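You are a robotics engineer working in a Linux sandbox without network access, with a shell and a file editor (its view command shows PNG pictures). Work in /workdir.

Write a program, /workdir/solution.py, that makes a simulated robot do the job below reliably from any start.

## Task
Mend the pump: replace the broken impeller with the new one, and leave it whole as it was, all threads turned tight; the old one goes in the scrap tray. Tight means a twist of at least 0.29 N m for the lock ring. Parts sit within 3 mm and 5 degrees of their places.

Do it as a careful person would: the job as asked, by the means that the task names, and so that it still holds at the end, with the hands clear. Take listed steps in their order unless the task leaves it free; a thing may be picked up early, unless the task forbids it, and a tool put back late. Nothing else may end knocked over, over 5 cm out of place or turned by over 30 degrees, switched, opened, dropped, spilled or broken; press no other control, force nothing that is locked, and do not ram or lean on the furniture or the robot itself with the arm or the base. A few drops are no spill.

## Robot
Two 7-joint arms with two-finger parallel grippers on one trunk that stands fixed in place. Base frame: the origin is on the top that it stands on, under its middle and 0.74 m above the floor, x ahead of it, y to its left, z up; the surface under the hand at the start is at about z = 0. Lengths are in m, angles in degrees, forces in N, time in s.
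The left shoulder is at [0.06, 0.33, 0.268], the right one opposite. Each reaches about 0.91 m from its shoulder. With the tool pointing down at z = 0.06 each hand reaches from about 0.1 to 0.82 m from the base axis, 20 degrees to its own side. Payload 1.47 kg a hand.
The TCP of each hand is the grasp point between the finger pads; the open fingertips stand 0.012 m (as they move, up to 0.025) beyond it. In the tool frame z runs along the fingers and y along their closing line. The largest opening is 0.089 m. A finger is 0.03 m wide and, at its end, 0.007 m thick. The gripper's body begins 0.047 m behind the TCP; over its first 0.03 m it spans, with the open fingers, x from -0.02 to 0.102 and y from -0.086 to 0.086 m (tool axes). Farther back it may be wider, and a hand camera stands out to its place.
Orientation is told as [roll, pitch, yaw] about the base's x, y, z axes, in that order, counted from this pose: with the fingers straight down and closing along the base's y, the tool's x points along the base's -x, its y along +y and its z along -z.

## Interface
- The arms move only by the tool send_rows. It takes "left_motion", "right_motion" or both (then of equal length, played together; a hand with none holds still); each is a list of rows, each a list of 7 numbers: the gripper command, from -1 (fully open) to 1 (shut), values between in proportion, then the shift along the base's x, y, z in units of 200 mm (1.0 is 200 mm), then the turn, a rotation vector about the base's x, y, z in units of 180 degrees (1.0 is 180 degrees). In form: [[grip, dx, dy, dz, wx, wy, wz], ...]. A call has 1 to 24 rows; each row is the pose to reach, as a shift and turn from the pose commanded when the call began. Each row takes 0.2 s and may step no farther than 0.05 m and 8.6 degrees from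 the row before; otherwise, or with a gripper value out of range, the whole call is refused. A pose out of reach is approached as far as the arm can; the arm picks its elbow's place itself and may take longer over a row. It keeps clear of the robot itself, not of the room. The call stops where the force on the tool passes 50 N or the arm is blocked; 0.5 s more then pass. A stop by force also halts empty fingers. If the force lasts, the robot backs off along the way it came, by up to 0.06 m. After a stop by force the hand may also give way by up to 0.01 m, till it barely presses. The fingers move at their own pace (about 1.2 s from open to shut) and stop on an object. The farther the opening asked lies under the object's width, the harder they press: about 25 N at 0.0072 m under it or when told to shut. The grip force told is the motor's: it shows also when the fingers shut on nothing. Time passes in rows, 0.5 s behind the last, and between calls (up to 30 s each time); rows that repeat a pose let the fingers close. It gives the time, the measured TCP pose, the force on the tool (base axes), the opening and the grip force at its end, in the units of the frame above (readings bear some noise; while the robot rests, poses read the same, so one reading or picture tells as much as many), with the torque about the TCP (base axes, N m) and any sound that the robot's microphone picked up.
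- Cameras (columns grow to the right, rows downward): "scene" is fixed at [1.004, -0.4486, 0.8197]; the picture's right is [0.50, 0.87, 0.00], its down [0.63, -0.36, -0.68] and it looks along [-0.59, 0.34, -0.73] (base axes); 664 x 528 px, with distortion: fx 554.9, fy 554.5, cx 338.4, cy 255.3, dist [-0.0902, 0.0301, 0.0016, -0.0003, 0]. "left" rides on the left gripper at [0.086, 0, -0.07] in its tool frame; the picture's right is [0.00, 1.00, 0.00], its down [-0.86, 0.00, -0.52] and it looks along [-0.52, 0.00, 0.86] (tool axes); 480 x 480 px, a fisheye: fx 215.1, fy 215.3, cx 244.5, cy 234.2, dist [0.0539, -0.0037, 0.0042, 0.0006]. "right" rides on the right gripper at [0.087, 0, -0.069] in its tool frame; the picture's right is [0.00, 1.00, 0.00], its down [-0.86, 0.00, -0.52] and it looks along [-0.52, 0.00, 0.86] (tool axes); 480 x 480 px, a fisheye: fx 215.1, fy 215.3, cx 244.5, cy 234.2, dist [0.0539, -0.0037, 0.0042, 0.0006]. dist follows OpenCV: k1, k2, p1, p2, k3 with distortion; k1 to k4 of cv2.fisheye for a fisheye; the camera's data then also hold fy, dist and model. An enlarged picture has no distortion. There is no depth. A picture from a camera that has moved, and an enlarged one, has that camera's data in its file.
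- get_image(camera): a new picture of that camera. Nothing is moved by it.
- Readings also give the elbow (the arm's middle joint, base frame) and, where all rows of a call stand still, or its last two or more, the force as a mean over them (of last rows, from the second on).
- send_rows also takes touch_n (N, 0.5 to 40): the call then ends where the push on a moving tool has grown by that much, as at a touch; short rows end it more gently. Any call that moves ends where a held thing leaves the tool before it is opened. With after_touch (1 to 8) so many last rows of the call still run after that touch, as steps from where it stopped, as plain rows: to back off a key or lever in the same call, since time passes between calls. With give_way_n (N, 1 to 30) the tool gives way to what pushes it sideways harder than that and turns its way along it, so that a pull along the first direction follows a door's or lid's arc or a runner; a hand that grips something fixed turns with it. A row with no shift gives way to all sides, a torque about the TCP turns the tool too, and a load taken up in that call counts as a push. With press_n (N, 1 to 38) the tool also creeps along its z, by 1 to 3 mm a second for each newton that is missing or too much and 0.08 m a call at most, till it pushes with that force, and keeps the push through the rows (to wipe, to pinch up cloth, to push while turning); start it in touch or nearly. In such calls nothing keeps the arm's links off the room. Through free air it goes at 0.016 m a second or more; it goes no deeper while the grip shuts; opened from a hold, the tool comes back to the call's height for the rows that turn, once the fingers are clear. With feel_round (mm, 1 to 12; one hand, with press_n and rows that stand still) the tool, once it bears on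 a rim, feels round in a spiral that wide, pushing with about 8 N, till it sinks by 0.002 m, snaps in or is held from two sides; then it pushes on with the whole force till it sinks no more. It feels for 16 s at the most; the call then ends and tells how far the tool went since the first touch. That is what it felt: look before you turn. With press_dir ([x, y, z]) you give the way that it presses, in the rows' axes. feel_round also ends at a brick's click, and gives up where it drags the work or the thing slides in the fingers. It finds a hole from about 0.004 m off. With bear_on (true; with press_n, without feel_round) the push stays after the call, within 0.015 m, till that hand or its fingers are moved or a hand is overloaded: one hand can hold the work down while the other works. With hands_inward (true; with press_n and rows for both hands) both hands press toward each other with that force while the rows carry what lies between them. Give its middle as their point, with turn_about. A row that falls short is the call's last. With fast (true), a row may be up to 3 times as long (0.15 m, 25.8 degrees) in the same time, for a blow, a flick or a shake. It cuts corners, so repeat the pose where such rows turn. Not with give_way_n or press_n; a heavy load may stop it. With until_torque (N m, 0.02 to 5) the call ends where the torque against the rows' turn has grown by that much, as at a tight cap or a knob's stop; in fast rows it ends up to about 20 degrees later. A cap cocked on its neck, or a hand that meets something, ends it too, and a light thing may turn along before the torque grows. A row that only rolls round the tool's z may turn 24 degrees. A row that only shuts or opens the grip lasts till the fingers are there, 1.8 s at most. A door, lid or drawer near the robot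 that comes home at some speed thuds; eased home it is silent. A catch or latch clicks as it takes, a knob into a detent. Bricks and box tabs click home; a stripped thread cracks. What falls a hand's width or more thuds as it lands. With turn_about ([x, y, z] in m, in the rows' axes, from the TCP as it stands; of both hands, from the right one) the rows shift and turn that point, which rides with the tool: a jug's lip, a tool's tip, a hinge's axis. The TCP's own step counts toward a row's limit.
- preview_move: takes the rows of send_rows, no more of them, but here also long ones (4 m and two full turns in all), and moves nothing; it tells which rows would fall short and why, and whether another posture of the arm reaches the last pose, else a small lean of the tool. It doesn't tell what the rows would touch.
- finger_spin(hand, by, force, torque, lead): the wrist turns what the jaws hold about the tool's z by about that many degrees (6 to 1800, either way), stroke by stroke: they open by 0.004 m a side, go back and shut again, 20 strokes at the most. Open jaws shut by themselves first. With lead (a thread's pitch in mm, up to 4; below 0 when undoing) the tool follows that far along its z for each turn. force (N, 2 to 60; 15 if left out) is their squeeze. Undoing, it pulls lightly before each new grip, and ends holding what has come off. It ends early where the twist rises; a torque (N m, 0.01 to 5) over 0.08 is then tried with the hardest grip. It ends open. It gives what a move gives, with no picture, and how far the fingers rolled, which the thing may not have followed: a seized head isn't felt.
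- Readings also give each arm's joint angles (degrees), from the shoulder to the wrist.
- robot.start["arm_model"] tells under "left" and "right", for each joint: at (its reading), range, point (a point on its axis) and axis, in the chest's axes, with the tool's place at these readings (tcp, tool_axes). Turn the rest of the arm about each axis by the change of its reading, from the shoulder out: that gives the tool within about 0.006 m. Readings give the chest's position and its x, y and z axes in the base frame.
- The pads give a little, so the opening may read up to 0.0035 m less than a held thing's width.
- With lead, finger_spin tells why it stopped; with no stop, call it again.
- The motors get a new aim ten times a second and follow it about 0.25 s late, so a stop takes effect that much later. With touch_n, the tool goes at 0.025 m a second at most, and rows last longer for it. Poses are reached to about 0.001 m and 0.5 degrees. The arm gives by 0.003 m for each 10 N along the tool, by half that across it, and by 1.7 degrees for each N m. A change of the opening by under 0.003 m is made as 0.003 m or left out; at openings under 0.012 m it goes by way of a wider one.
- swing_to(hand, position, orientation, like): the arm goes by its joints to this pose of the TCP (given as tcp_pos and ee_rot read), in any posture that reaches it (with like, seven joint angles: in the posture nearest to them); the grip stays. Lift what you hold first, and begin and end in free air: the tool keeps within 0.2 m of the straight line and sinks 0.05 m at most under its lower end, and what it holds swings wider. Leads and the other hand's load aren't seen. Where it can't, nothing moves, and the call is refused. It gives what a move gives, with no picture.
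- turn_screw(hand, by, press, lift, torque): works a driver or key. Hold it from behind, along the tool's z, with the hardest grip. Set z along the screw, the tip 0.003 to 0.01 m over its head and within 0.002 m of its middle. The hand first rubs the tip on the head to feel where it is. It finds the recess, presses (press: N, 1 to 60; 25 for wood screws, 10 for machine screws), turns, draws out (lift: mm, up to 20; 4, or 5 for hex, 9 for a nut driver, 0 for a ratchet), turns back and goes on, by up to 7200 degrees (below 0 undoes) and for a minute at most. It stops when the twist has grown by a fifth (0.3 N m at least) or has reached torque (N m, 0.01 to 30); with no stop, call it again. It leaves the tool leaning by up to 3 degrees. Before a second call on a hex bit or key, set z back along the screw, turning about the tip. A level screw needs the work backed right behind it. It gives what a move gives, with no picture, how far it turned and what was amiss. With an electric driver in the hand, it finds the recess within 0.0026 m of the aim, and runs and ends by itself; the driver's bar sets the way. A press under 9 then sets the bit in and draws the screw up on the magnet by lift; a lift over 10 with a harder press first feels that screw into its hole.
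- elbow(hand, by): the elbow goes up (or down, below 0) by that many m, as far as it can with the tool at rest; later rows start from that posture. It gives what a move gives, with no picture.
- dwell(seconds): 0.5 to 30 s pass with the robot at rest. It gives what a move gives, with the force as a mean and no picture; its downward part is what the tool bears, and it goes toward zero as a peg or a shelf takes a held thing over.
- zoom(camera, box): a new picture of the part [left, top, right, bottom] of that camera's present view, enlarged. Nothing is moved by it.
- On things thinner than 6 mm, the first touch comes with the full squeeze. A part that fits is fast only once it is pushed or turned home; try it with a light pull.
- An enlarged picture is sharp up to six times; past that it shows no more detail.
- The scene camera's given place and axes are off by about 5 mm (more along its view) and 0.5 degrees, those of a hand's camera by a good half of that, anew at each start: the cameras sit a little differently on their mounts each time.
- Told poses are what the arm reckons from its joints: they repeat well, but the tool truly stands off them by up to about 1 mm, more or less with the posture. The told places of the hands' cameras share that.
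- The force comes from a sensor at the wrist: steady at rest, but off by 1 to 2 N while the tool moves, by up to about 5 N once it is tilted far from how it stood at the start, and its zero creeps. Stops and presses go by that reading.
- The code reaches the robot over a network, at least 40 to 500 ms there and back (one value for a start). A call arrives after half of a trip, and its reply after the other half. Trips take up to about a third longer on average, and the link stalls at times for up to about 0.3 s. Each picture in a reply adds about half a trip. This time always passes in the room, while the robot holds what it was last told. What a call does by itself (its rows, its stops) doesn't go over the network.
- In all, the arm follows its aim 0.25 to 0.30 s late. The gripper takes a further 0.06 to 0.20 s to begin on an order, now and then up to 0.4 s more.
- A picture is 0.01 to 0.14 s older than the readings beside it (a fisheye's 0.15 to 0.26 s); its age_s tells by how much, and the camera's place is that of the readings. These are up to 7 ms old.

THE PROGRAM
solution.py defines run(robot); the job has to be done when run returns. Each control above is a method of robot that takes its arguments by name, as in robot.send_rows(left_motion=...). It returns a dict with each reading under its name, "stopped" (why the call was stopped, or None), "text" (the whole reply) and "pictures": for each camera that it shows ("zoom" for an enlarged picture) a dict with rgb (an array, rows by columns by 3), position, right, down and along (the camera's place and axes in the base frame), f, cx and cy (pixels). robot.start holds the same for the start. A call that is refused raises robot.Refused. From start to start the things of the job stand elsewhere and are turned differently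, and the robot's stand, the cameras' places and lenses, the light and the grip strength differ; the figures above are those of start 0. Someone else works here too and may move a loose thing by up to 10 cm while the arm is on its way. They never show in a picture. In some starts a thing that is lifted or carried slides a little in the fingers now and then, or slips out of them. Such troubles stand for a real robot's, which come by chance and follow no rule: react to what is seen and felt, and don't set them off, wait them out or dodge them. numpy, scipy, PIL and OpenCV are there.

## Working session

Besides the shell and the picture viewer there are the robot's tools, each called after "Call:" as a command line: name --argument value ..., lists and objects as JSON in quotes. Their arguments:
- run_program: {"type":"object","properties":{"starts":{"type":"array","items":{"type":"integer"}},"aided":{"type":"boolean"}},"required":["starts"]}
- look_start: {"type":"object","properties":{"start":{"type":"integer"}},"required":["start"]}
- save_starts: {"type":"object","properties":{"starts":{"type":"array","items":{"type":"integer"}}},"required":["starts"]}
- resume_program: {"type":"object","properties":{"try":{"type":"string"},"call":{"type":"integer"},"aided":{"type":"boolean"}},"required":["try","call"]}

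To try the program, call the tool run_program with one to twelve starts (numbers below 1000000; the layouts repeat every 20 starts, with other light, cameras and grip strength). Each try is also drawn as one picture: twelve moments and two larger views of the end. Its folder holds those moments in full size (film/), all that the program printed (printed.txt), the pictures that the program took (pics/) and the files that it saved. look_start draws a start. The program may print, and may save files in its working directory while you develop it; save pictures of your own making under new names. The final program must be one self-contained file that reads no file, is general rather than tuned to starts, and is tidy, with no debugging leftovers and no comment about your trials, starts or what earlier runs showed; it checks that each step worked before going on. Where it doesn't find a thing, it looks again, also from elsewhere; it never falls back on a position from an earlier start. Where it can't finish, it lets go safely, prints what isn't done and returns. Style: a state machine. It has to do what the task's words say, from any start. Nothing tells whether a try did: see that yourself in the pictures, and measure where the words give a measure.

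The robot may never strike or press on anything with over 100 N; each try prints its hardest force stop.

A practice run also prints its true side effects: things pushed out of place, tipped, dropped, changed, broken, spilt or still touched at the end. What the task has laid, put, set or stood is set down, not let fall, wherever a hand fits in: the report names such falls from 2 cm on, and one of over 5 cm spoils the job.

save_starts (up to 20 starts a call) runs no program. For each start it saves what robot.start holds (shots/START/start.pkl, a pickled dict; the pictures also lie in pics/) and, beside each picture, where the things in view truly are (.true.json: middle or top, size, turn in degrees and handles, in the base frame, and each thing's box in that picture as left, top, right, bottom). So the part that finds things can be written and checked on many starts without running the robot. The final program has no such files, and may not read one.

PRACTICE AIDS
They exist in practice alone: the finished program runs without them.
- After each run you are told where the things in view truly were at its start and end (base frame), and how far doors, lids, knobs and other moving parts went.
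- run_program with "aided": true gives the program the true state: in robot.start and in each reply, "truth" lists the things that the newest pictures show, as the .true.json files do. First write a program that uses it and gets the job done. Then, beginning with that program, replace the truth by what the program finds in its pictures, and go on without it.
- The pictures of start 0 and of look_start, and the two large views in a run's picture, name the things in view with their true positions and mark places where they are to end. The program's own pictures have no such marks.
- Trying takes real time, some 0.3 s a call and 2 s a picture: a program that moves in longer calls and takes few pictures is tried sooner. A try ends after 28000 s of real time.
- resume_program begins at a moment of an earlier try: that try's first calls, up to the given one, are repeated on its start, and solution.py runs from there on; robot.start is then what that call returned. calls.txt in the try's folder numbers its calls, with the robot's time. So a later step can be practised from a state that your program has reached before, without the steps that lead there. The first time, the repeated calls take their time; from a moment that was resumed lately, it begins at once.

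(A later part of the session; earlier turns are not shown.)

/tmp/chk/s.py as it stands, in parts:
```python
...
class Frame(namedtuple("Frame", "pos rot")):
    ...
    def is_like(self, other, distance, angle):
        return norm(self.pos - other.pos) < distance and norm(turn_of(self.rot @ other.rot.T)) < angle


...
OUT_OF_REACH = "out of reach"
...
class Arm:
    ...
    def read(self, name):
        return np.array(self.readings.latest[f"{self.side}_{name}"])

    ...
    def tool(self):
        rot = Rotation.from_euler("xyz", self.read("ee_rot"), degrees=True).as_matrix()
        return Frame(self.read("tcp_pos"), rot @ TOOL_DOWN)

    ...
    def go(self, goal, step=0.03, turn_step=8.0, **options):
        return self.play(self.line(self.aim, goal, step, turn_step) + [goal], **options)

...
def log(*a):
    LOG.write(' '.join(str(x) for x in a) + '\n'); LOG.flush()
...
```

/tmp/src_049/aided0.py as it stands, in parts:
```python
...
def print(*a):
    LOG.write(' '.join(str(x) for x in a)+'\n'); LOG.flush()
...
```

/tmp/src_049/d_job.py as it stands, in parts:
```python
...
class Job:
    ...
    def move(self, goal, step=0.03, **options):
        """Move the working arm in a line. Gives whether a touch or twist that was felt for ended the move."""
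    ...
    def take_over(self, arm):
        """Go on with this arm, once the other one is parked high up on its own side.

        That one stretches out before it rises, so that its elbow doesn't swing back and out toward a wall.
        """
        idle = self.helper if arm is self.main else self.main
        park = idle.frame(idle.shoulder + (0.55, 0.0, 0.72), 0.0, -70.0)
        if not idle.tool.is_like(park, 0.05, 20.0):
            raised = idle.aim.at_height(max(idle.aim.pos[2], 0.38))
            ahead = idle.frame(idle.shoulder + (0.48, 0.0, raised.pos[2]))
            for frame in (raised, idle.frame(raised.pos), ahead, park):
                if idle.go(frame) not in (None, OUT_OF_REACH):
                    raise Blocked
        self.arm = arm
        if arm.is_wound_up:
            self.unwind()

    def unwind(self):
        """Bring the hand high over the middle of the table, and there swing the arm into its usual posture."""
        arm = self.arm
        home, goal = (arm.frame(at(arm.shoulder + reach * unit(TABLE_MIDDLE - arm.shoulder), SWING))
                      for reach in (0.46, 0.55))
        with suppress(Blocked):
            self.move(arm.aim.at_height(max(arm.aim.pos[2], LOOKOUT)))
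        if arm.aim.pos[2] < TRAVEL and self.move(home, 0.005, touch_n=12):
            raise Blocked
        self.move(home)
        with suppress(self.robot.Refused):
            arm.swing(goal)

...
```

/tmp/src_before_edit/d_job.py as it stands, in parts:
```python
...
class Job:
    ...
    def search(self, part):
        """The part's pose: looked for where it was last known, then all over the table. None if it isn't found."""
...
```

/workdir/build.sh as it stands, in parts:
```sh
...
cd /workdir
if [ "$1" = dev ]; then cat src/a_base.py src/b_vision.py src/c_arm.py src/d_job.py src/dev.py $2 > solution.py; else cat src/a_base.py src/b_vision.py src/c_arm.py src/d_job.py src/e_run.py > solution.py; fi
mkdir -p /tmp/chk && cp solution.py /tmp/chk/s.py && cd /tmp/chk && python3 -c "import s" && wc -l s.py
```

View /workdir/view/b.png

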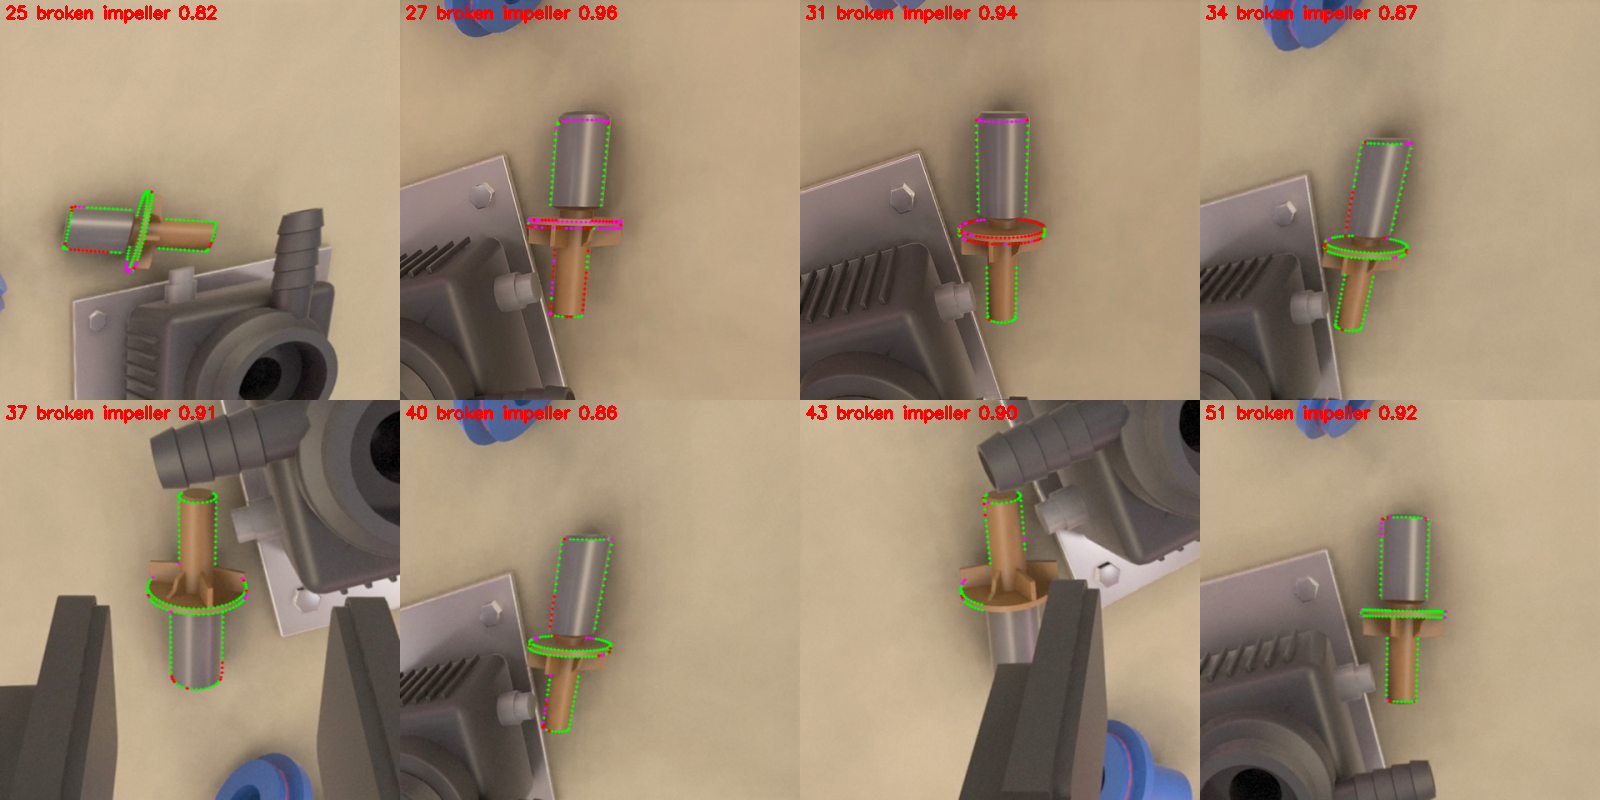

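View /workdir/view/a.png

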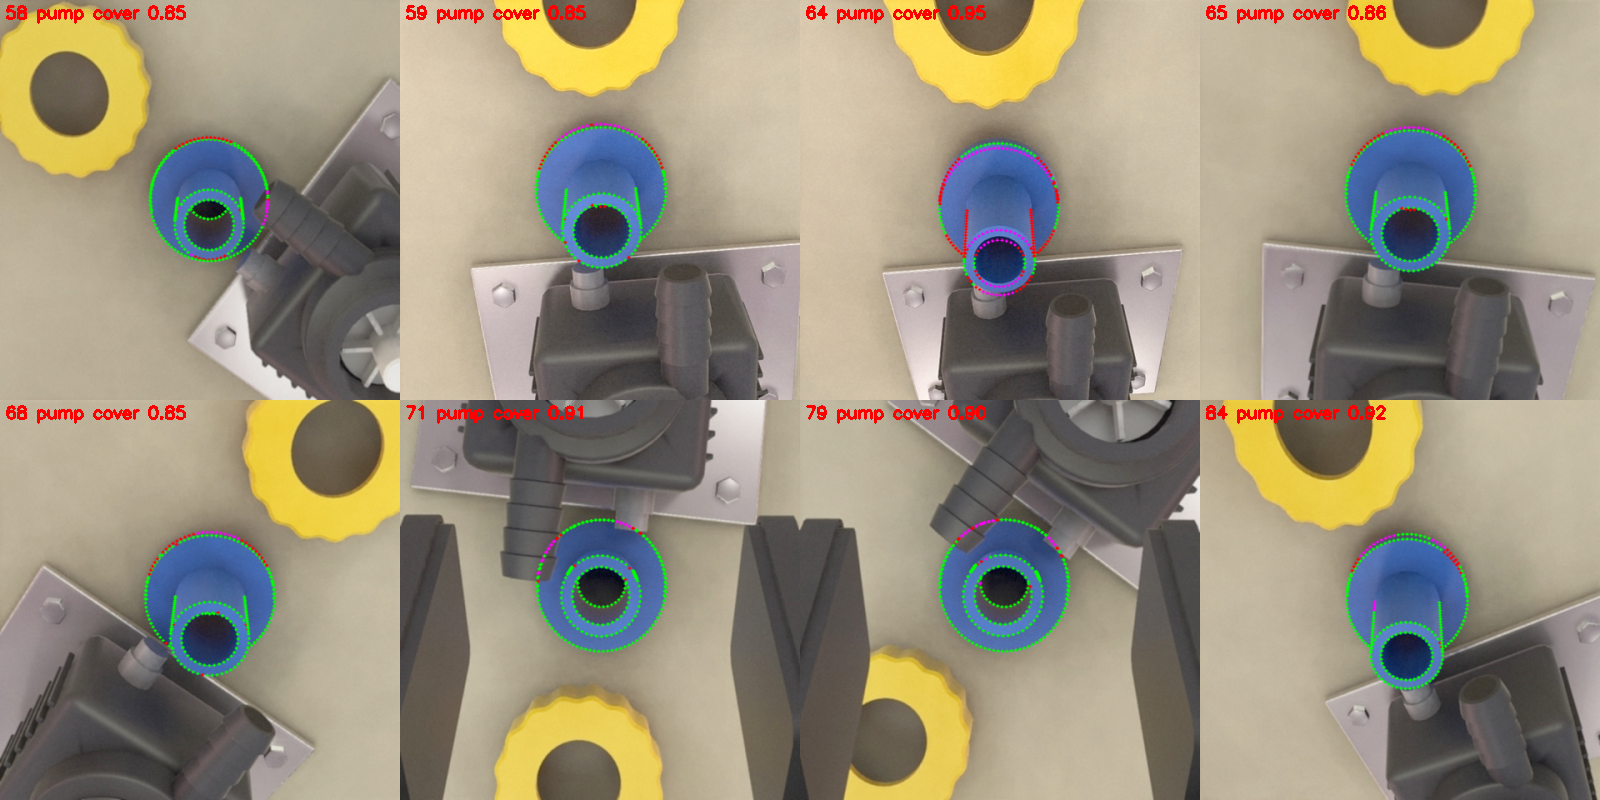

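```bash
cd /workdir && awk '/ 693\.[0-9] GRASP| 69[23]\.[0-9] GRASP/{f=1} f' runs/050_start76/log.txt | grep -v "preview\|fit#\|easiest" | cut -c1-260 | head -36; echo ....; grep -B6 -A3 "passed\|50 N" runs/050_start78/log.txt | grep -v "preview" | cut -c1-260 | head -14
```

```text
 693.1 GRASP [2] left tcp [477.5  16.9 330. ] tw 0 gap 0.0307 j [32, 8, 6, 90, -1, 82, 1] ey 0.28
    choose_grip right (1, 0, -50, -25, 0)
 733.7 LIFT [2] right tcp [572.  -44.9  37.6] tw -35 gap 0.024 j [-113, -52, 139, 133, -8, -50, 68] ey -0.11
 739.2 INSPECT [2] right tcp [571.7 -45.5 190. ] tw -35 gap 0.024 j [-100, -22, 124, 140, -17, -29, 60] ey -0.21 held [16.8  1.2 42.8] ang 55.6
    measure_grip True [17.2  1.7 42.9] 55.7
 740.0 SET_DOWN [2] right tcp [571.8 -45.4 189.8] tw -35 gap 0.024 j [-100, -22, 124, 140, -17, -29, 60] ey -0.20 held [17.2  1.7 42.9] ang 55.7
    measure_grip True [15.8  1.9 43. ] 55.5
      ! 757.2 [0.3334, -0.0134, 0.0541] [-0.3, -0.2, 1.1] [-0.01, -0.03, 0.02] ["stopped in row 9 (right hand): the force on the tool changed by as much as was asked; the commanded pose now lies on the row's line, as far along as t"]
 757.2 LET_GO [2] right tcp [333.4 -13.4  54.1] tw 58 gap 0.024 j [-87, -67, 123, 81, -154, -73, 111] ey -0.05 held [15.8  1.9 43. ] ang 55.5
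 761.8 LOCATE [2] right tcp [332.5 -13.2 190.2] tw 58 gap 0.0427 j [-86, -56, 116, 77, -161, -86, 108] ey -0.07
      ! 768.9 [0.3334, -0.0137, 0.2713] [-0.4, 0.2, 0.6] [0.01, -0.04, 0.02] ['right hand out of reach, approached as far as the arm can: row 4 (row 4: joint 5, 6 at its end (1 is at the shoulder); short by 0.027 m and 0.0 degree']
      ! 769.7 [0.3325, -0.0143, 0.273] [-0.6, 0.3, 0.4] [-0.02, -0.06, 0.02] ['right hand out of reach, approached as far as the arm can: row 1 (row 1: joint 5, 6 at its end (1 is at the shoulder); short by 0.007 m and 5.0 degree']
      ! 770.5 [0.3368, -0.0237, 0.2772] [0.0, 0.1, -0.1] [-0.04, -0.03, 0.0] ['right hand out of reach, approached as far as the arm can: row 1 (row 1: joint 5, 6 at its end (1 is at the shoulder); short by 0.011 m and 3.0 degree']
      ! 771.3 [0.3393, -0.0278, 0.2829] [-0.7, 0.4, 0.5] [-0.03, -0.09, 0.03] ['right hand out of reach, approached as far as the arm can: row 1 (row 1: joint 5, 6 at its end (1 is at the shoulder); short by 0.016 m and 4.0 degree']
 779.1 GRASP [2] left tcp [450.5 -96.6 330. ] tw 0 gap 0.0307 j [47, 21, 1, 72, 0, 86, 0] ey 0.22
      ! 780.8 [0.3392, -0.0279, 0.2827] [-0.5, 0.2, 0.5] [-0.01, -0.07, 0.02] ['right hand out of reach, approached as far as the arm can: row 1 (row 1: joint 5, 6 at its end (1 is at the shoulder); short by 0.024 m and 0.0 degree']
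      ! 781.6 [0.3392, -0.0279, 0.2827] [-0.6, 0.4, 0.8] [-0.01, -0.06, 0.02] ['right hand out of reach, approached as far as the arm can: row 1 (row 1: joint 5, 6 at its end (1 is at the shoulder); short by 0.009 m and 6.0 degree']
      ! 782.4 [0.3392, -0.0279, 0.2827] [-0.7, 0.2, 0.5] [-0.01, -0.09, 0.03] ['right hand out of reach, approached as far as the arm can: row 1 (row 1: the arm would meet the other arm; short by 0.022 m and 6.0 degrees)']
      ! 783.2 [0.3392, -0.0279, 0.2827] [-0.7, 0.3, 0.8] [0.0, -0.08, 0.03] ['right hand out of reach, approached as far as the arm can: row 1 (row 1: joint 5, 6 at its end (1 is at the shoulder); short by 0.023 m and 5.0 degree']
      ! 796.4 [0.3392, -0.0277, 0.2827] [-0.4, 0.0, 0.7] [0.03, -0.05, 0.02] ['right hand out of reach, approached as far as the arm can: row 1 (row 1: joint 5, 6 at its end (1 is at the shoulder); short by 0.024 m and 0.0 degree']
      ! 797.2 [0.3393, -0.0275, 0.284] [-0.3, -0.1, 0.9] [0.05, -0.03, 0.01] ['right hand out of reach, approached as far as the arm can: row 1 (row 1: joint 5, 6 at its end (1 is at the shoulder); short by 0.013 m and 6.0 degree']
   EXC Blocked  ['grasp:948', 'choose_grip:1698', 'g:1655', 'choose_grip:1357', 'take_over:1236', 'g:1655', 'unwind:1247', 'move:1186']
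 797.2 BACK_OFF [2] right tcp [339.3 -27.5 284. ] tw 55 gap 0.0427 j [-95, -42, 129, 69, -174, -95, 116] ey -0.11
 798.2 LOCATE [2] right tcp [339.2 -27.6 283.9] tw 55 gap 0.0427 j [-95, -42, 129, 69, -174, -95, 116] ey -0.11
 799.0 GRASP [2] right tcp [339.2 -27.6 283.9] tw 55 gap 0.0427 j [-95, -42, 129, 69, -174, -95, 116] ey -0.11
      ! 800.4 [0.3392, -0.0276, 0.2839] [-0.3, 0.1, 1.0] [0.05, -0.03, 0.01] ['right hand out of reach, approached as far as the arm can: row 1 (row 1: joint 5, 6 at its end (1 is at the shoulder); short by 0.024 m and 0.0 degree']
      ! 801.2 [0.3385, -0.0286, 0.2861] [-0.4, 0.2, 0.8] [0.01, -0.04, 0.02] ['right hand out of reach, approached as far as the arm can: row 1 (row 1: joint 5, 6 at its end (1 is at the shoulder); short by 0.007 m and 5.0 degree']
      ! 802.0 [0.3433, -0.0376, 0.2897] [-0.2, 0.2, 1.0] [0.02, -0.02, 0.01] ['right hand out of reach, approached as far as the arm can: row 1 (row 1: joint 5, 6 at its end (1 is at the shoulder); short by 0.011 m and 3.0 degree']
      ! 802.8 [0.3468, -0.0429, 0.2969] [-0.3, 0.0, 0.7] [0.03, -0.04, 0.01] ['right hand out of reach, approached as far as the arm can: row 1 (row 1: joint 5, 6 at its end (1 is at the shoulder); short by 0.014 m and 3.0 degree']
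      ! 806.9 [0.3465, -0.0428, 0.2974] [-0.5, 0.2, 0.4] [-0.02, -0.06, 0.03] ['right hand out of reach, approached as far as the arm can: row 1 (row 1: joint 5, 6 at its end (1 is at the shoulder); short by 0.016 m and 0.0 degree']
      ! 807.7 [0.3464, -0.0426, 0.2985] [-0.3, 0.0, 0.5] [0.01, -0.04, 0.01] ['right hand out of reach, approached as far as the arm can: row 1 (row 1: joint 5, 6 at its end (1 is at the shoulder); short by 0.013 m and 6.0 degree']
   EXC Blocked  ['grasp:948', 'choose_grip:1698', 'g:1655', 'choose_grip:1357', 'take_over:1236', 'g:1655', 'unwind:1247', 'move:1186']
 807.7 BACK_OFF [2] right tcp [346.4 -42.6 298.5] tw 52 gap 0.0427 j [-98, -38, 130, 70, -174, -95, 119] ey -0.13
 808.7 LOCATE [2] right tcp [346.5 -42.7 298.5] tw 52 gap 0.0427 j [-98, -38, 130, 70, -174, -95, 119] ey -0.13
 809.5 GRASP [2] right tcp [346.5 -42.7 298.5] tw 52 gap 0.0427 j [-98, -38, 130, 70, -174, -95, 119] ey -0.13
      ! 810.8 [0.3455, -0.0435, 0.2995] [-0.4, 0.2, 0.5] [-0.01, -0.05, 0.02] ['right hand out of reach, approached as far as the arm can: row 1 (row 1: joint 5, 6 at its end (1 is at the shoulder); short by 0.026 m and 0.0 degree']
....
    easiest 21 (np.float64(45.5), np.float64(19.17)) first 20.57 max 25.2
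    choose_grip left (1, 180, 0, 25, 0)
      ! 932.4 [0.3086, 0.1151, 0.1164] [0.3, -0.4, 0.6] [0.04, 0.14, 0.02] ['stops so far: 1, the hardest at 50 N', 'stopped in row 17 (left hand): the force on the tool passed its limit at 50 N (the readings are from after the stop); the commanded pose is now
   EXC Blocked  ['grasp:969']
 932.4 BACK_OFF [4] left tcp [308.6 115.1 116.4] tw -60 gap 0.0216 j [41, -28, 1, 171, -37, 19, -25] ey 0.39
 935.6 LOCATE [4] left tcp [308.9 114.9 189.9] tw -60 gap 0.0308 j [50, -42, -4, 166, -26, 38, -35] ey 0.45
    fit#56 broken impeller left n1 sc 0.85 mid [339.6 138.4  13.5] tilt 78.1 ERR [-1.4  1.4 -2.5] ttilt 78 (0.1s)
 936.6 GRASP [4] left tcp [309.  115.  189.8] tw -60 gap 0.0304 j [50, -42, -4, 166, -26, 38, -35] ey 0.45
    easiest 41 (np.float64(51.3), np.float64(13.74)) first 20.16 max 25.2
    choose_grip left (1, 180, -22, 25, -0.004)
      ! 946.6 [0.3111, 0.1273, 0.0986] [1.9, 1.1, 0.8] [0.11, 0.07, 0.02] ['stops so far: 1, the hardest at 50 N', "stopped in row 21 (left hand): the force on the tool changed by as much as was asked; the commanded pose now lies on the row's line, as far alon
   EXC Blocked  ['grasp:969']
 946.6 BACK_OFF [4] left tcp [311.1 127.3  98.6] tw -66 gap 0.0212 j [58, -26, -40, 181, -24, -8, -62] ey 0.43
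 950.0 LOCATE [4] left tcp [309.3 127.4 190.8] tw -65 gap 0.0312 j [54, -55, -29, 176, -22, 26, -58] ey 0.52
```

```bash
cd /workdir && python3 - <<'EOF'
p='src/d_job.py'
s=open(p).read()
def sub(a,b):
    global s
    assert s.count(a)==1,a
    s=s.replace(a,b)
sub('''        if not idle.tool.is_like(park, 0.05, 20.0):
            raised =''','''        if not idle.tool.is_like(park, 0.05, 20.0):
            if self.pump is not None and idle is self.arm and idle.is_wound_up:
                self.unwind()
            raised =''')
sub('''        self.move(home)
        with suppress(self.robot.Refused):
''','''        if arm.go(home) not in (None, OUT_OF_REACH):
            raise Blocked
        with suppress(self.robot.Refused):
''')
open(p,'w').write(s)
EOF
./build.sh dev; sed -n '/def take_over/,/def shut_on/p' src/d_job.py
```

```text
1688 s.py
    def take_over(self, arm):
        """Go on with this arm, once the other one is parked high up on its own side.

        That one stretches out before it rises, so that its elbow doesn't swing back and out toward a wall.
        """
        idle = self.helper if arm is self.main else self.main
        park = idle.frame(idle.shoulder + (0.55, 0.0, 0.72), 0.0, -70.0)
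        if not idle.tool.is_like(park, 0.05, 20.0):
            if self.pump is not None and idle is self.arm and idle.is_wound_up:
                self.unwind()
            raised = idle.aim.at_height(max(idle.aim.pos[2], 0.38))
            ahead = idle.frame(idle.shoulder + (0.48, 0.0, raised.pos[2]))
            for frame in (raised, idle.frame(raised.pos), ahead, park):
                if idle.go(frame) not in (None, OUT_OF_REACH):
                    raise Blocked
        self.arm = arm
        if arm.is_wound_up:
            self.unwind()

    def unwind(self):
        """Bring the hand high over the middle of the table, and there swing the arm into its usual posture."""
        arm = self.arm
        home, goal = (arm.frame(at(arm.shoulder + reach * unit(TABLE_MIDDLE - arm.shoulder), SWING))
                      for reach in (0.46, 0.55))
        with suppress(Blocked):
            self.move(arm.aim.at_height(max(arm.aim.pos[2], LOOKOUT)))
        if arm.aim.pos[2] < TRAVEL and self.move(home, 0.005, touch_n=12):
            raise Blocked
        if arm.go(home) not in (None, OUT_OF_REACH):
            raise Blocked
        with suppress(self.robot.Refused):
            arm.swing(goal)

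    def shut_on(self, part):
```

Call:
run_program --starts '[200,201,202,203,204,205,206,207,208,209,210,217]' --aided true

```text
start 200: the program ran to its end; ended at 693 s after 435 calls; force stops 0; side effects: none; picture: runs/051_start200/film.png
truly, at the start (base frame, m): new impeller middle [0.673, -0.264, 0.035], turned -25.0 degrees; pump cover middle [0.55, -0.075, 0.108], turned 0.0 degrees; lock ring middle [0.55, -0.075, 0.089], turned 0.0 degrees; pump scrap top [0.28, -0.075, 0.004], turned 0.0 degrees; leaflet middle [0.534, 0.17, 0.133], turned 4.0 degrees; scrap tray middle [0.28, -0.075, 0.015], turned 0.0 degrees; impeller holder middle [0.623, -0.22, 0.009], turned -15.0 degrees
truly, at the end (base frame, m): new impeller middle [0.55, -0.075, 0.075], turned -3.0 degrees; pump cover middle [0.55, -0.075, 0.108], turned 5.0 degrees; lock ring middle [0.55, -0.075, 0.089], turned 72.0 degrees; broken impeller middle [0.286, -0.07, 0.039], turned -69.0 degrees; pump scrap top [0.28, -0.075, 0.004], turned 0.0 degrees; leaflet middle [0.534, 0.17, 0.133], turned 4.0 degrees; impeller holder middle [0.623, -0.22, 0.009], turned -15.0 degrees; scrap tray middle [0.28, -0.075, 0.015], turned 0.0 degrees
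The pump is mended; its lock ring was turned tight with 0.45 N m.
{'grasp': 6, 'set_down': 2, 'insert': 3, 'screw_on': 4} MB 218 cpu 27

start 201: the program ran to its end; ended at 648 s after 479 calls; force stops 0; side effects: none; picture: runs/051_start201/film.png
truly, at the start (base frame, m): new impeller middle [0.38, -0.03, 0.035], turned 90.0 degrees; pump cover middle [0.45, 0.075, 0.108], turned -180.0 degrees; lock ring middle [0.45, 0.075, 0.089], turned -180.0 degrees; pump scrap top [0.72, 0.075, 0.004], turned -180.0 degrees; leaflet middle [0.59, -0.211, 0.133], turned 173.0 degrees; impeller holder middle [0.26, 0.11, 0.009], turned -180.0 degrees
truly, at the end (base frame, m): pump cover middle [0.449, 0.074, 0.108], turned -145.0 degrees; lock ring middle [0.45, 0.075, 0.089], turned -93.0 degrees; broken impeller middle [0.718, 0.077, 0.039], turned 162.0 degrees; pump scrap top [0.72, 0.075, 0.004], turned 180.0 degrees; impeller holder middle [0.26, 0.11, 0.009], turned -180.0 degrees; leaflet middle [0.59, -0.211, 0.133], turned 173.0 degrees; scrap tray middle [0.72, 0.075, 0.015], turned 180.0 degrees
The pump is mended; its lock ring was turned tight with 0.45 N m.
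{'grasp': 7, 'set_down': 2, 'insert': 3, 'screw_on': 4, 'back_off': 1} MB 210 cpu 26

start 202: the program ran to its end; ended at 607 s after 446 calls; force stops 0; side effects: none; picture: runs/051_start202/film.png
truly, at the start (base frame, m): new impeller middle [0.153, -0.068, 0.035], turned 30.0 degrees; pump cover middle [0.275, 0.05, 0.108], turned -90.0 degrees; lock ring middle [0.275, 0.05, 0.089], turned -90.0 degrees; broken impeller middle [0.275, 0.05, 0.075], turned -90.0 degrees; pump scrap top [0.275, 0.32, 0.004], turned -90.0 degrees; leaflet middle [0.607, 0.079, 0.133], turned -101.0 degrees; scrap tray middle [0.275, 0.32, 0.015], turned -90.0 degrees
truly, at the end (base frame, m): pump cover middle [0.275, 0.05, 0.108], turned -89.0 degrees; lock ring middle [0.275, 0.05, 0.089], turned -13.0 degrees; broken impeller middle [0.278, 0.309, 0.039], turned -163.0 degrees; pump scrap top [0.275, 0.32, 0.004], turned -90.0 degrees; impeller holder middle [0.147, -0.135, 0.009], turned -119.0 degrees; leaflet middle [0.607, 0.079, 0.133], turned -101.0 degrees; scrap tray middle [0.275, 0.32, 0.015], turned -90.0 degrees
The pump is mended; its lock ring was turned tight with 0.45 N m.
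{'grasp': 6, 'set_down': 2, 'insert': 3, 'screw_on': 4} MB 205 cpu 18

start 203: the program ran to its end; ended at 723 s after 482 calls; force stops 0; side effects: none; picture: runs/051_start203/film.png
truly, at the start (base frame, m): new impeller middle [0.34, 0.059, 0.035], turned 92.0 degrees; pump cover middle [0.275, 0.15, 0.108], turned -90.0 degrees; lock ring middle [0.275, 0.15, 0.089], turned -90.0 degrees; broken impeller middle [0.275, 0.15, 0.075], turned -90.0 degrees; pump scrap top [0.275, 0.42, 0.004], turned -90.0 degrees; leaflet middle [0.54, 0.147, 0.133], turned -75.0 degrees; scrap tray middle [0.275, 0.42, 0.015], turned -90.0 degrees; impeller holder middle [0.24, -0.04, 0.009], turned -90.0 degrees
truly, at the end (base frame, m): pump cover middle [0.275, 0.15, 0.108], turned -74.0 degrees; lock ring middle [0.275, 0.15, 0.089], turned -110.0 degrees; broken impeller middle [0.273, 0.411, 0.039], turned 60.0 degrees; pump scrap top [0.275, 0.42, 0.004], turned -90.0 degrees; leaflet middle [0.54, 0.147, 0.133], turned -75.0 degrees; impeller holder middle [0.24, -0.04, 0.009], turned -90.0 degrees; scrap tray middle [0.275, 0.42, 0.015], turned -90.0 degrees
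The pump is mended; its lock ring was turned tight with 0.45 N m.
{'grasp': 7, 'set_down': 2, 'insert': 3, 'screw_on': 4, 'back_off': 1} MB 216 cpu 26

start 204: the program ran to its end; ended at 612 s after 440 calls; force stops 0; side effects: none; picture: runs/051_start204/film.png
truly, at the start (base frame, m): new impeller middle [0.121, -0.143, 0.035], turned 158.0 degrees; pump cover middle [0.225, 0.0, 0.108], turned -90.0 degrees; lock ring middle [0.225, 0.0, 0.089], turned -90.0 degrees; broken impeller middle [0.225, 0.0, 0.075], turned -90.0 degrees; pump scrap top [0.225, 0.27, 0.004], turned -90.0 degrees; leaflet middle [0.539, 0.013, 0.133], turned -108.0 degrees; impeller holder middle [0.19, -0.19, 0.009], turned -90.0 degrees; scrap tray middle [0.225, 0.27, 0.015], turned -90.0 degrees
truly, at the end (base frame, m): pump cover middle [0.225, 0.0, 0.108], turned -86.0 degrees; lock ring middle [0.225, 0.0, 0.089], turned 5.0 degrees; broken impeller middle [0.226, 0.262, 0.039], turned -19.0 degrees; pump scrap top [0.225, 0.27, 0.004], turned -90.0 degrees; impeller holder middle [0.19, -0.19, 0.009], turned -90.0 degrees; leaflet middle [0.539, 0.013, 0.133], turned -108.0 degrees; scrap tray middle [0.225, 0.27, 0.015], turned -90.0 degrees
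The pump is mended; its lock ring was turned tight with 0.45 N m.
{'grasp': 6, 'set_down': 2, 'insert': 3, 'screw_on': 4} MB 209 cpu 17

start 205: the program ran to its end; ended at 653 s after 468 calls; force stops 0; side effects: none; picture: runs/051_start205/film.png
truly, at the start (base frame, m): new impeller middle [0.218, -0.072, 0.035], turned 117.0 degrees; pump cover middle [0.275, 0.1, 0.108], turned -90.0 degrees; lock ring middle [0.275, 0.1, 0.089], turned -90.0 degrees; broken impeller middle [0.275, 0.1, 0.075], turned -90.0 degrees; pump scrap top [0.275, 0.37, 0.004], turned -90.0 degrees; leaflet middle [0.488, 0.224, 0.133], turned -89.0 degrees; scrap tray middle [0.275, 0.37, 0.015], turned -90.0 degrees; impeller holder middle [0.262, -0.07, 0.009], turned -124.0 degrees
truly, at the end (base frame, m): pump cover middle [0.275, 0.1, 0.108], turned -25.0 degrees; lock ring middle [0.275, 0.1, 0.089], turned -10.0 degrees; broken impeller middle [0.276, 0.362, 0.039], turned 55.0 degrees; pump scrap top [0.275, 0.37, 0.004], turned -90.0 degrees; leaflet middle [0.488, 0.224, 0.133], turned -89.0 degrees; impeller holder middle [0.262, -0.07, 0.009], turned -124.0 degrees; scrap tray middle [0.275, 0.37, 0.015], turned -90.0 degrees
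The cover slipped out of the fingers.
The pump is mended; its lock ring was turned tight with 0.45 N m.
{'grasp': 7, 'set_down': 2, 'insert': 3, 'screw_on': 4, 'recover': 1, 'back_off': 1} MB 208 cpu 19

start 206: the program ran to its end; ended at 657 s after 449 calls; force stops 0; side effects: none; picture: runs/051_start206/film.png
truly, at the start (base frame, m): new impeller middle [0.661, -0.285, 0.035], turned 0.0 degrees; pump cover middle [0.55, -0.075, 0.108], turned 0.0 degrees; lock ring middle [0.55, -0.075, 0.089], turned 0.0 degrees; pump scrap top [0.28, -0.075, 0.004], turned 0.0 degrees; scrap tray middle [0.28, -0.075, 0.015], turned 0.0 degrees; leaflet middle [0.652, 0.295, 0.133], turned 20.0 degrees
truly, at the end (base frame, m): new impeller middle [0.55, -0.074, 0.075], turned 22.0 degrees; pump cover middle [0.55, -0.074, 0.108], turned -1.0 degrees; lock ring middle [0.55, -0.075, 0.089], turned 92.0 degrees; broken impeller middle [0.292, -0.075, 0.039], turned 80.0 degrees; pump scrap top [0.28, -0.075, 0.004], turned 0.0 degrees; impeller holder middle [0.74, -0.11, 0.009], turned 0.0 degrees; scrap tray middle [0.28, -0.075, 0.015], turned 0.0 degrees
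The pump is mended; its lock ring was turned tight with 0.45 N m.
{'grasp': 7, 'set_down': 2, 'insert': 3, 'screw_on': 4, 'back_off': 1} MB 210 cpu 31

start 207: the program ran to its end; ended at 706 s after 542 calls; force stops 0; side effects: none; picture: runs/051_start207/film.png
truly, at the start (base frame, m): new impeller middle [0.486, 0.115, 0.039], turned 131.0 degrees; pump cover middle [0.55, 0.075, 0.108], turned 180.0 degrees; lock ring middle [0.55, 0.075, 0.089], turned 180.0 degrees; pump scrap top [0.82, 0.075, 0.004], turned 180.0 degrees; impeller holder middle [0.36, 0.11, 0.009], turned 180.0 degrees; leaflet middle [0.667, -0.222, 0.133], turned -175.0 degrees
truly, at the end (base frame, m): pump cover middle [0.55, 0.075, 0.108], turned -161.0 degrees; lock ring middle [0.55, 0.075, 0.089], turned -35.0 degrees; broken impeller middle [0.816, 0.073, 0.039], turned 147.0 degrees; pump scrap top [0.82, 0.075, 0.004], turned 180.0 degrees; impeller holder middle [0.36, 0.11, 0.009], turned 180.0 degrees; leaflet middle [0.667, -0.222, 0.133], turned -175.0 degrees; scrap tray middle [0.82, 0.075, 0.015], turned 180.0 degrees
The broken impeller slipped out of the fingers.
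The pump is mended; its lock ring was turned tight with 0.45 N m.
{'grasp': 8, 'set_down': 2, 'insert': 3, 'screw_on': 4, 'recover': 1, 'back_off': 2} MB 212 cpu 38

start 208: the program ran to its end; ended at 648 s after 432 calls; force stops 0; side effects: none; picture: runs/051_start208/film.png
truly, at the start (base frame, m): new impeller middle [0.387, 0.033, 0.035], turned -13.0 degrees; pump cover middle [0.275, 0.1, 0.108], turned -90.0 degrees; lock ring middle [0.275, 0.1, 0.089], turned -90.0 degrees; pump scrap top [0.275, 0.37, 0.004], turned -90.0 degrees; leaflet middle [0.635, 0.161, 0.133], turned -100.0 degrees; scrap tray middle [0.275, 0.37, 0.015], turned -90.0 degrees; impeller holder middle [0.24, -0.09, 0.009], turned -90.0 degrees
truly, at the end (base frame, m): pump cover middle [0.275, 0.1, 0.108], turned -89.0 degrees; lock ring middle [0.275, 0.1, 0.089], turned -7.0 degrees; broken impeller middle [0.278, 0.364, 0.039], turned 85.0 degrees; pump scrap top [0.275, 0.37, 0.004], turned -90.0 degrees; impeller holder middle [0.24, -0.09, 0.009], turned -90.0 degrees; scrap tray middle [0.275, 0.37, 0.015], turned -90.0 degrees; leaflet middle [0.635, 0.161, 0.133], turned -100.0 degrees
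The pump is mended; its lock ring was turned tight with 0.45 N m.
{'grasp': 6, 'set_down': 2, 'insert': 3, 'screw_on': 4} MB 216 cpu 17

start 209: the program ran to its end; ended at 667 s after 470 calls; force stops 0; side effects: none; picture: runs/051_start209/film.png
truly, at the start (base frame, m): new impeller middle [0.439, -0.04, 0.035], turned -122.0 degrees; pump cover middle [0.55, -0.075, 0.108], turned 0.0 degrees; lock ring middle [0.55, -0.075, 0.089], turned 0.0 degrees; pump scrap top [0.28, -0.075, 0.004], turned 0.0 degrees; scrap tray middle [0.28, -0.075, 0.015], turned 0.0 degrees; leaflet middle [0.677, 0.205, 0.133], turned -14.0 degrees
truly, at the end (base frame, m): new impeller middle [0.55, -0.075, 0.075], turned -132.0 degrees; pump cover middle [0.55, -0.075, 0.108], turned 5.0 degrees; lock ring middle [0.55, -0.075, 0.089], turned 117.0 degrees; broken impeller middle [0.29, -0.069, 0.039], turned 21.0 degrees; pump scrap top [0.28, -0.075, 0.004], turned 0.0 degrees; impeller holder middle [0.74, -0.11, 0.009], turned 0.0 degrees; leaflet middle [0.677, 0.205, 0.133], turned -14.0 degrees; scrap tray middle [0.28, -0.075, 0.015], turned 0.0 degrees
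The pump is mended; its lock ring was turned tight with 0.45 N m.
{'grasp': 7, 'set_down': 2, 'insert': 3, 'screw_on': 4, 'back_off': 1} MB 214 cpu 26

start 210: the program ran to its end; ended at 602 s after 439 calls; force stops 0; side effects: none; picture: runs/051_start210/film.png
truly, at the start (base frame, m): new impeller middle [0.148, 0.019, 0.035], turned -154.0 degrees; pump cover middle [0.275, 0.1, 0.108], turned -90.0 degrees; lock ring middle [0.275, 0.1, 0.089], turned -90.0 degrees; pump scrap top [0.275, 0.37, 0.004], turned -90.0 degrees; leaflet middle [0.504, -0.019, 0.133], turned -96.0 degrees; scrap tray middle [0.275, 0.37, 0.015], turned -90.0 degrees; impeller holder middle [0.24, -0.09, 0.009], turned -90.0 degrees
truly, at the end (base frame, m): pump cover middle [0.275, 0.099, 0.108], turned -89.0 degrees; lock ring middle [0.275, 0.1, 0.089], turned -8.0 degrees; broken impeller middle [0.277, 0.361, 0.039], turned -155.0 degrees; pump scrap top [0.275, 0.37, 0.004], turned -90.0 degrees; leaflet middle [0.504, -0.019, 0.133], turned -96.0 degrees; impeller holder middle [0.24, -0.09, 0.009], turned -90.0 degrees; scrap tray middle [0.275, 0.37, 0.015], turned -90.0 degrees
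The pump is mended; its lock ring was turned tight with 0.45 N m.
{'grasp': 6, 'set_down': 2, 'insert': 3, 'screw_on': 4} MB 210 cpu 17

start 217: the program ran to its end; ended at 838 s after 523 calls; force stops 0; side effects: none; picture: runs/051_start217/film.png
truly, at the start (base frame, m): new impeller middle [0.079, -0.176, 0.035], turned -106.0 degrees; pump cover middle [0.225, 0.05, 0.108], turned -90.0 degrees; lock ring middle [0.225, 0.05, 0.089], turned -90.0 degrees; pump scrap top [0.225, 0.32, 0.004], turned -90.0 degrees; leaflet middle [0.594, 0.104, 0.133], turned -95.0 degrees; scrap tray middle [0.225, 0.32, 0.015], turned -90.0 degrees; impeller holder middle [0.19, -0.14, 0.009], turned -90.0 degrees
truly, at the end (base frame, m): pump cover middle [0.225, 0.05, 0.108], turned -118.0 degrees; lock ring middle [0.225, 0.05, 0.089], turned -5.0 degrees; broken impeller middle [0.228, 0.312, 0.039], turned -157.0 degrees; pump scrap top [0.225, 0.32, 0.004], turned -90.0 degrees; impeller holder middle [0.19, -0.14, 0.009], turned -90.0 degrees; scrap tray middle [0.225, 0.32, 0.015], turned -90.0 degrees; leaflet middle [0.594, 0.104, 0.133], turned -95.0 degrees
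The cover slipped out of the fingers.
The pump is mended; its lock ring was turned tight with 0.45 N m.
{'grasp': 8, 'set_down': 3, 'insert': 3, 'screw_on': 4, 'recover': 1, 'back_off': 1} MB 209 cpu 32
```

```bash
cd /workdir && python3 - <<'EOF'
import glob,re,collections
res=collections.defaultdict(list)
for f in sorted(glob.glob('runs/0[3-5]*_start*/log.txt')):
    L=open(f).read().split('\n')
    last=None;n=0;first=None
    for l in L:
        m=re.search(r'fit#\d+ (.*?) (left|right|scene) n\d+ sc ([\d.]+) mid \[(.*?)\] tilt ([\d.]+).*ttilt (\d+)',l)
        if m and float(m[3])>.6: last=(m[1],[round(float(x)) for x in m[4].split()],int(m[6]))
        if ' GRASP ' in l:
            if n==0: first=last
            n+=1
        if (' LIFT ' in l or ' UNSCREW' in l or 'too many' in l) and n:
            res[(first[0],'lying' if first[2]>35 else 'up')].append((n,f[5:-8],first[1])); n=0
    if n>3: res[(first[0],'lying' if first[2]>35 else 'up')].append((n,f[5:-8]+' FAIL',first[1]))
for k,v in sorted(res.items()):
    print(k,len(v),sorted(collections.Counter(x[0] for x in v).items()))
    for x in v:
        if x[0]>=5: print('     ',x)
EOF
```

```text
('broken impeller', 'lying') 8 [(1, 6), (2, 1), (23, 1)]
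      (23, '050_start78 FAIL', [341, 136, 14])
('broken impeller', 'up') 78 [(1, 78)]
('cover', 'lying') 11 [(1, 8), (2, 2), (3, 1)]
('cover', 'up') 179 [(1, 165), (2, 9), (3, 1), (4, 1), (5, 1), (6, 1), (7, 1)]
      (5, '048_start117', [309, -79, 26])
      (7, '050_start75', [294, 11, 24])
      (6, '050_start76', [336, -18, 24])
('lock ring', 'lying') 9 [(1, 9)]
('lock ring', 'up') 166 [(1, 159), (2, 6), (5, 1)]
      (5, '050_start76', [471, -61, 5])
('new impeller', 'lying') 16 [(1, 14), (3, 2)]
('new impeller', 'up') 103 [(1, 102), (2, 1)]
```

```bash
cd /workdir && cat build.sh && ./build.sh && wc solution.py && python3 -m py_compile solution.py && awk 'length>120' solution.py | wc -l && grep -n -i -E "truth|dev|debug|open\(|pickle|start [0-9]|trial" solution.py | head -30
```

```text
#!/bin/bash
# ./build.sh            final program;  ./build.sh dev [hookfile]  with harness
cd /workdir
if [ "$1" = dev ]; then cat src/a_base.py src/b_vision.py src/c_arm.py src/d_job.py src/dev.py $2 > solution.py; else cat src/a_base.py src/b_vision.py src/c_arm.py src/d_job.py src/e_run.py > solution.py; fi
mkdir -p /tmp/chk && cp solution.py /tmp/chk/s.py && cd /tmp/chk && python3 -c "import s" && wc -l s.py
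1597 s.py
 1597  9041 77005 solution.py
0
```

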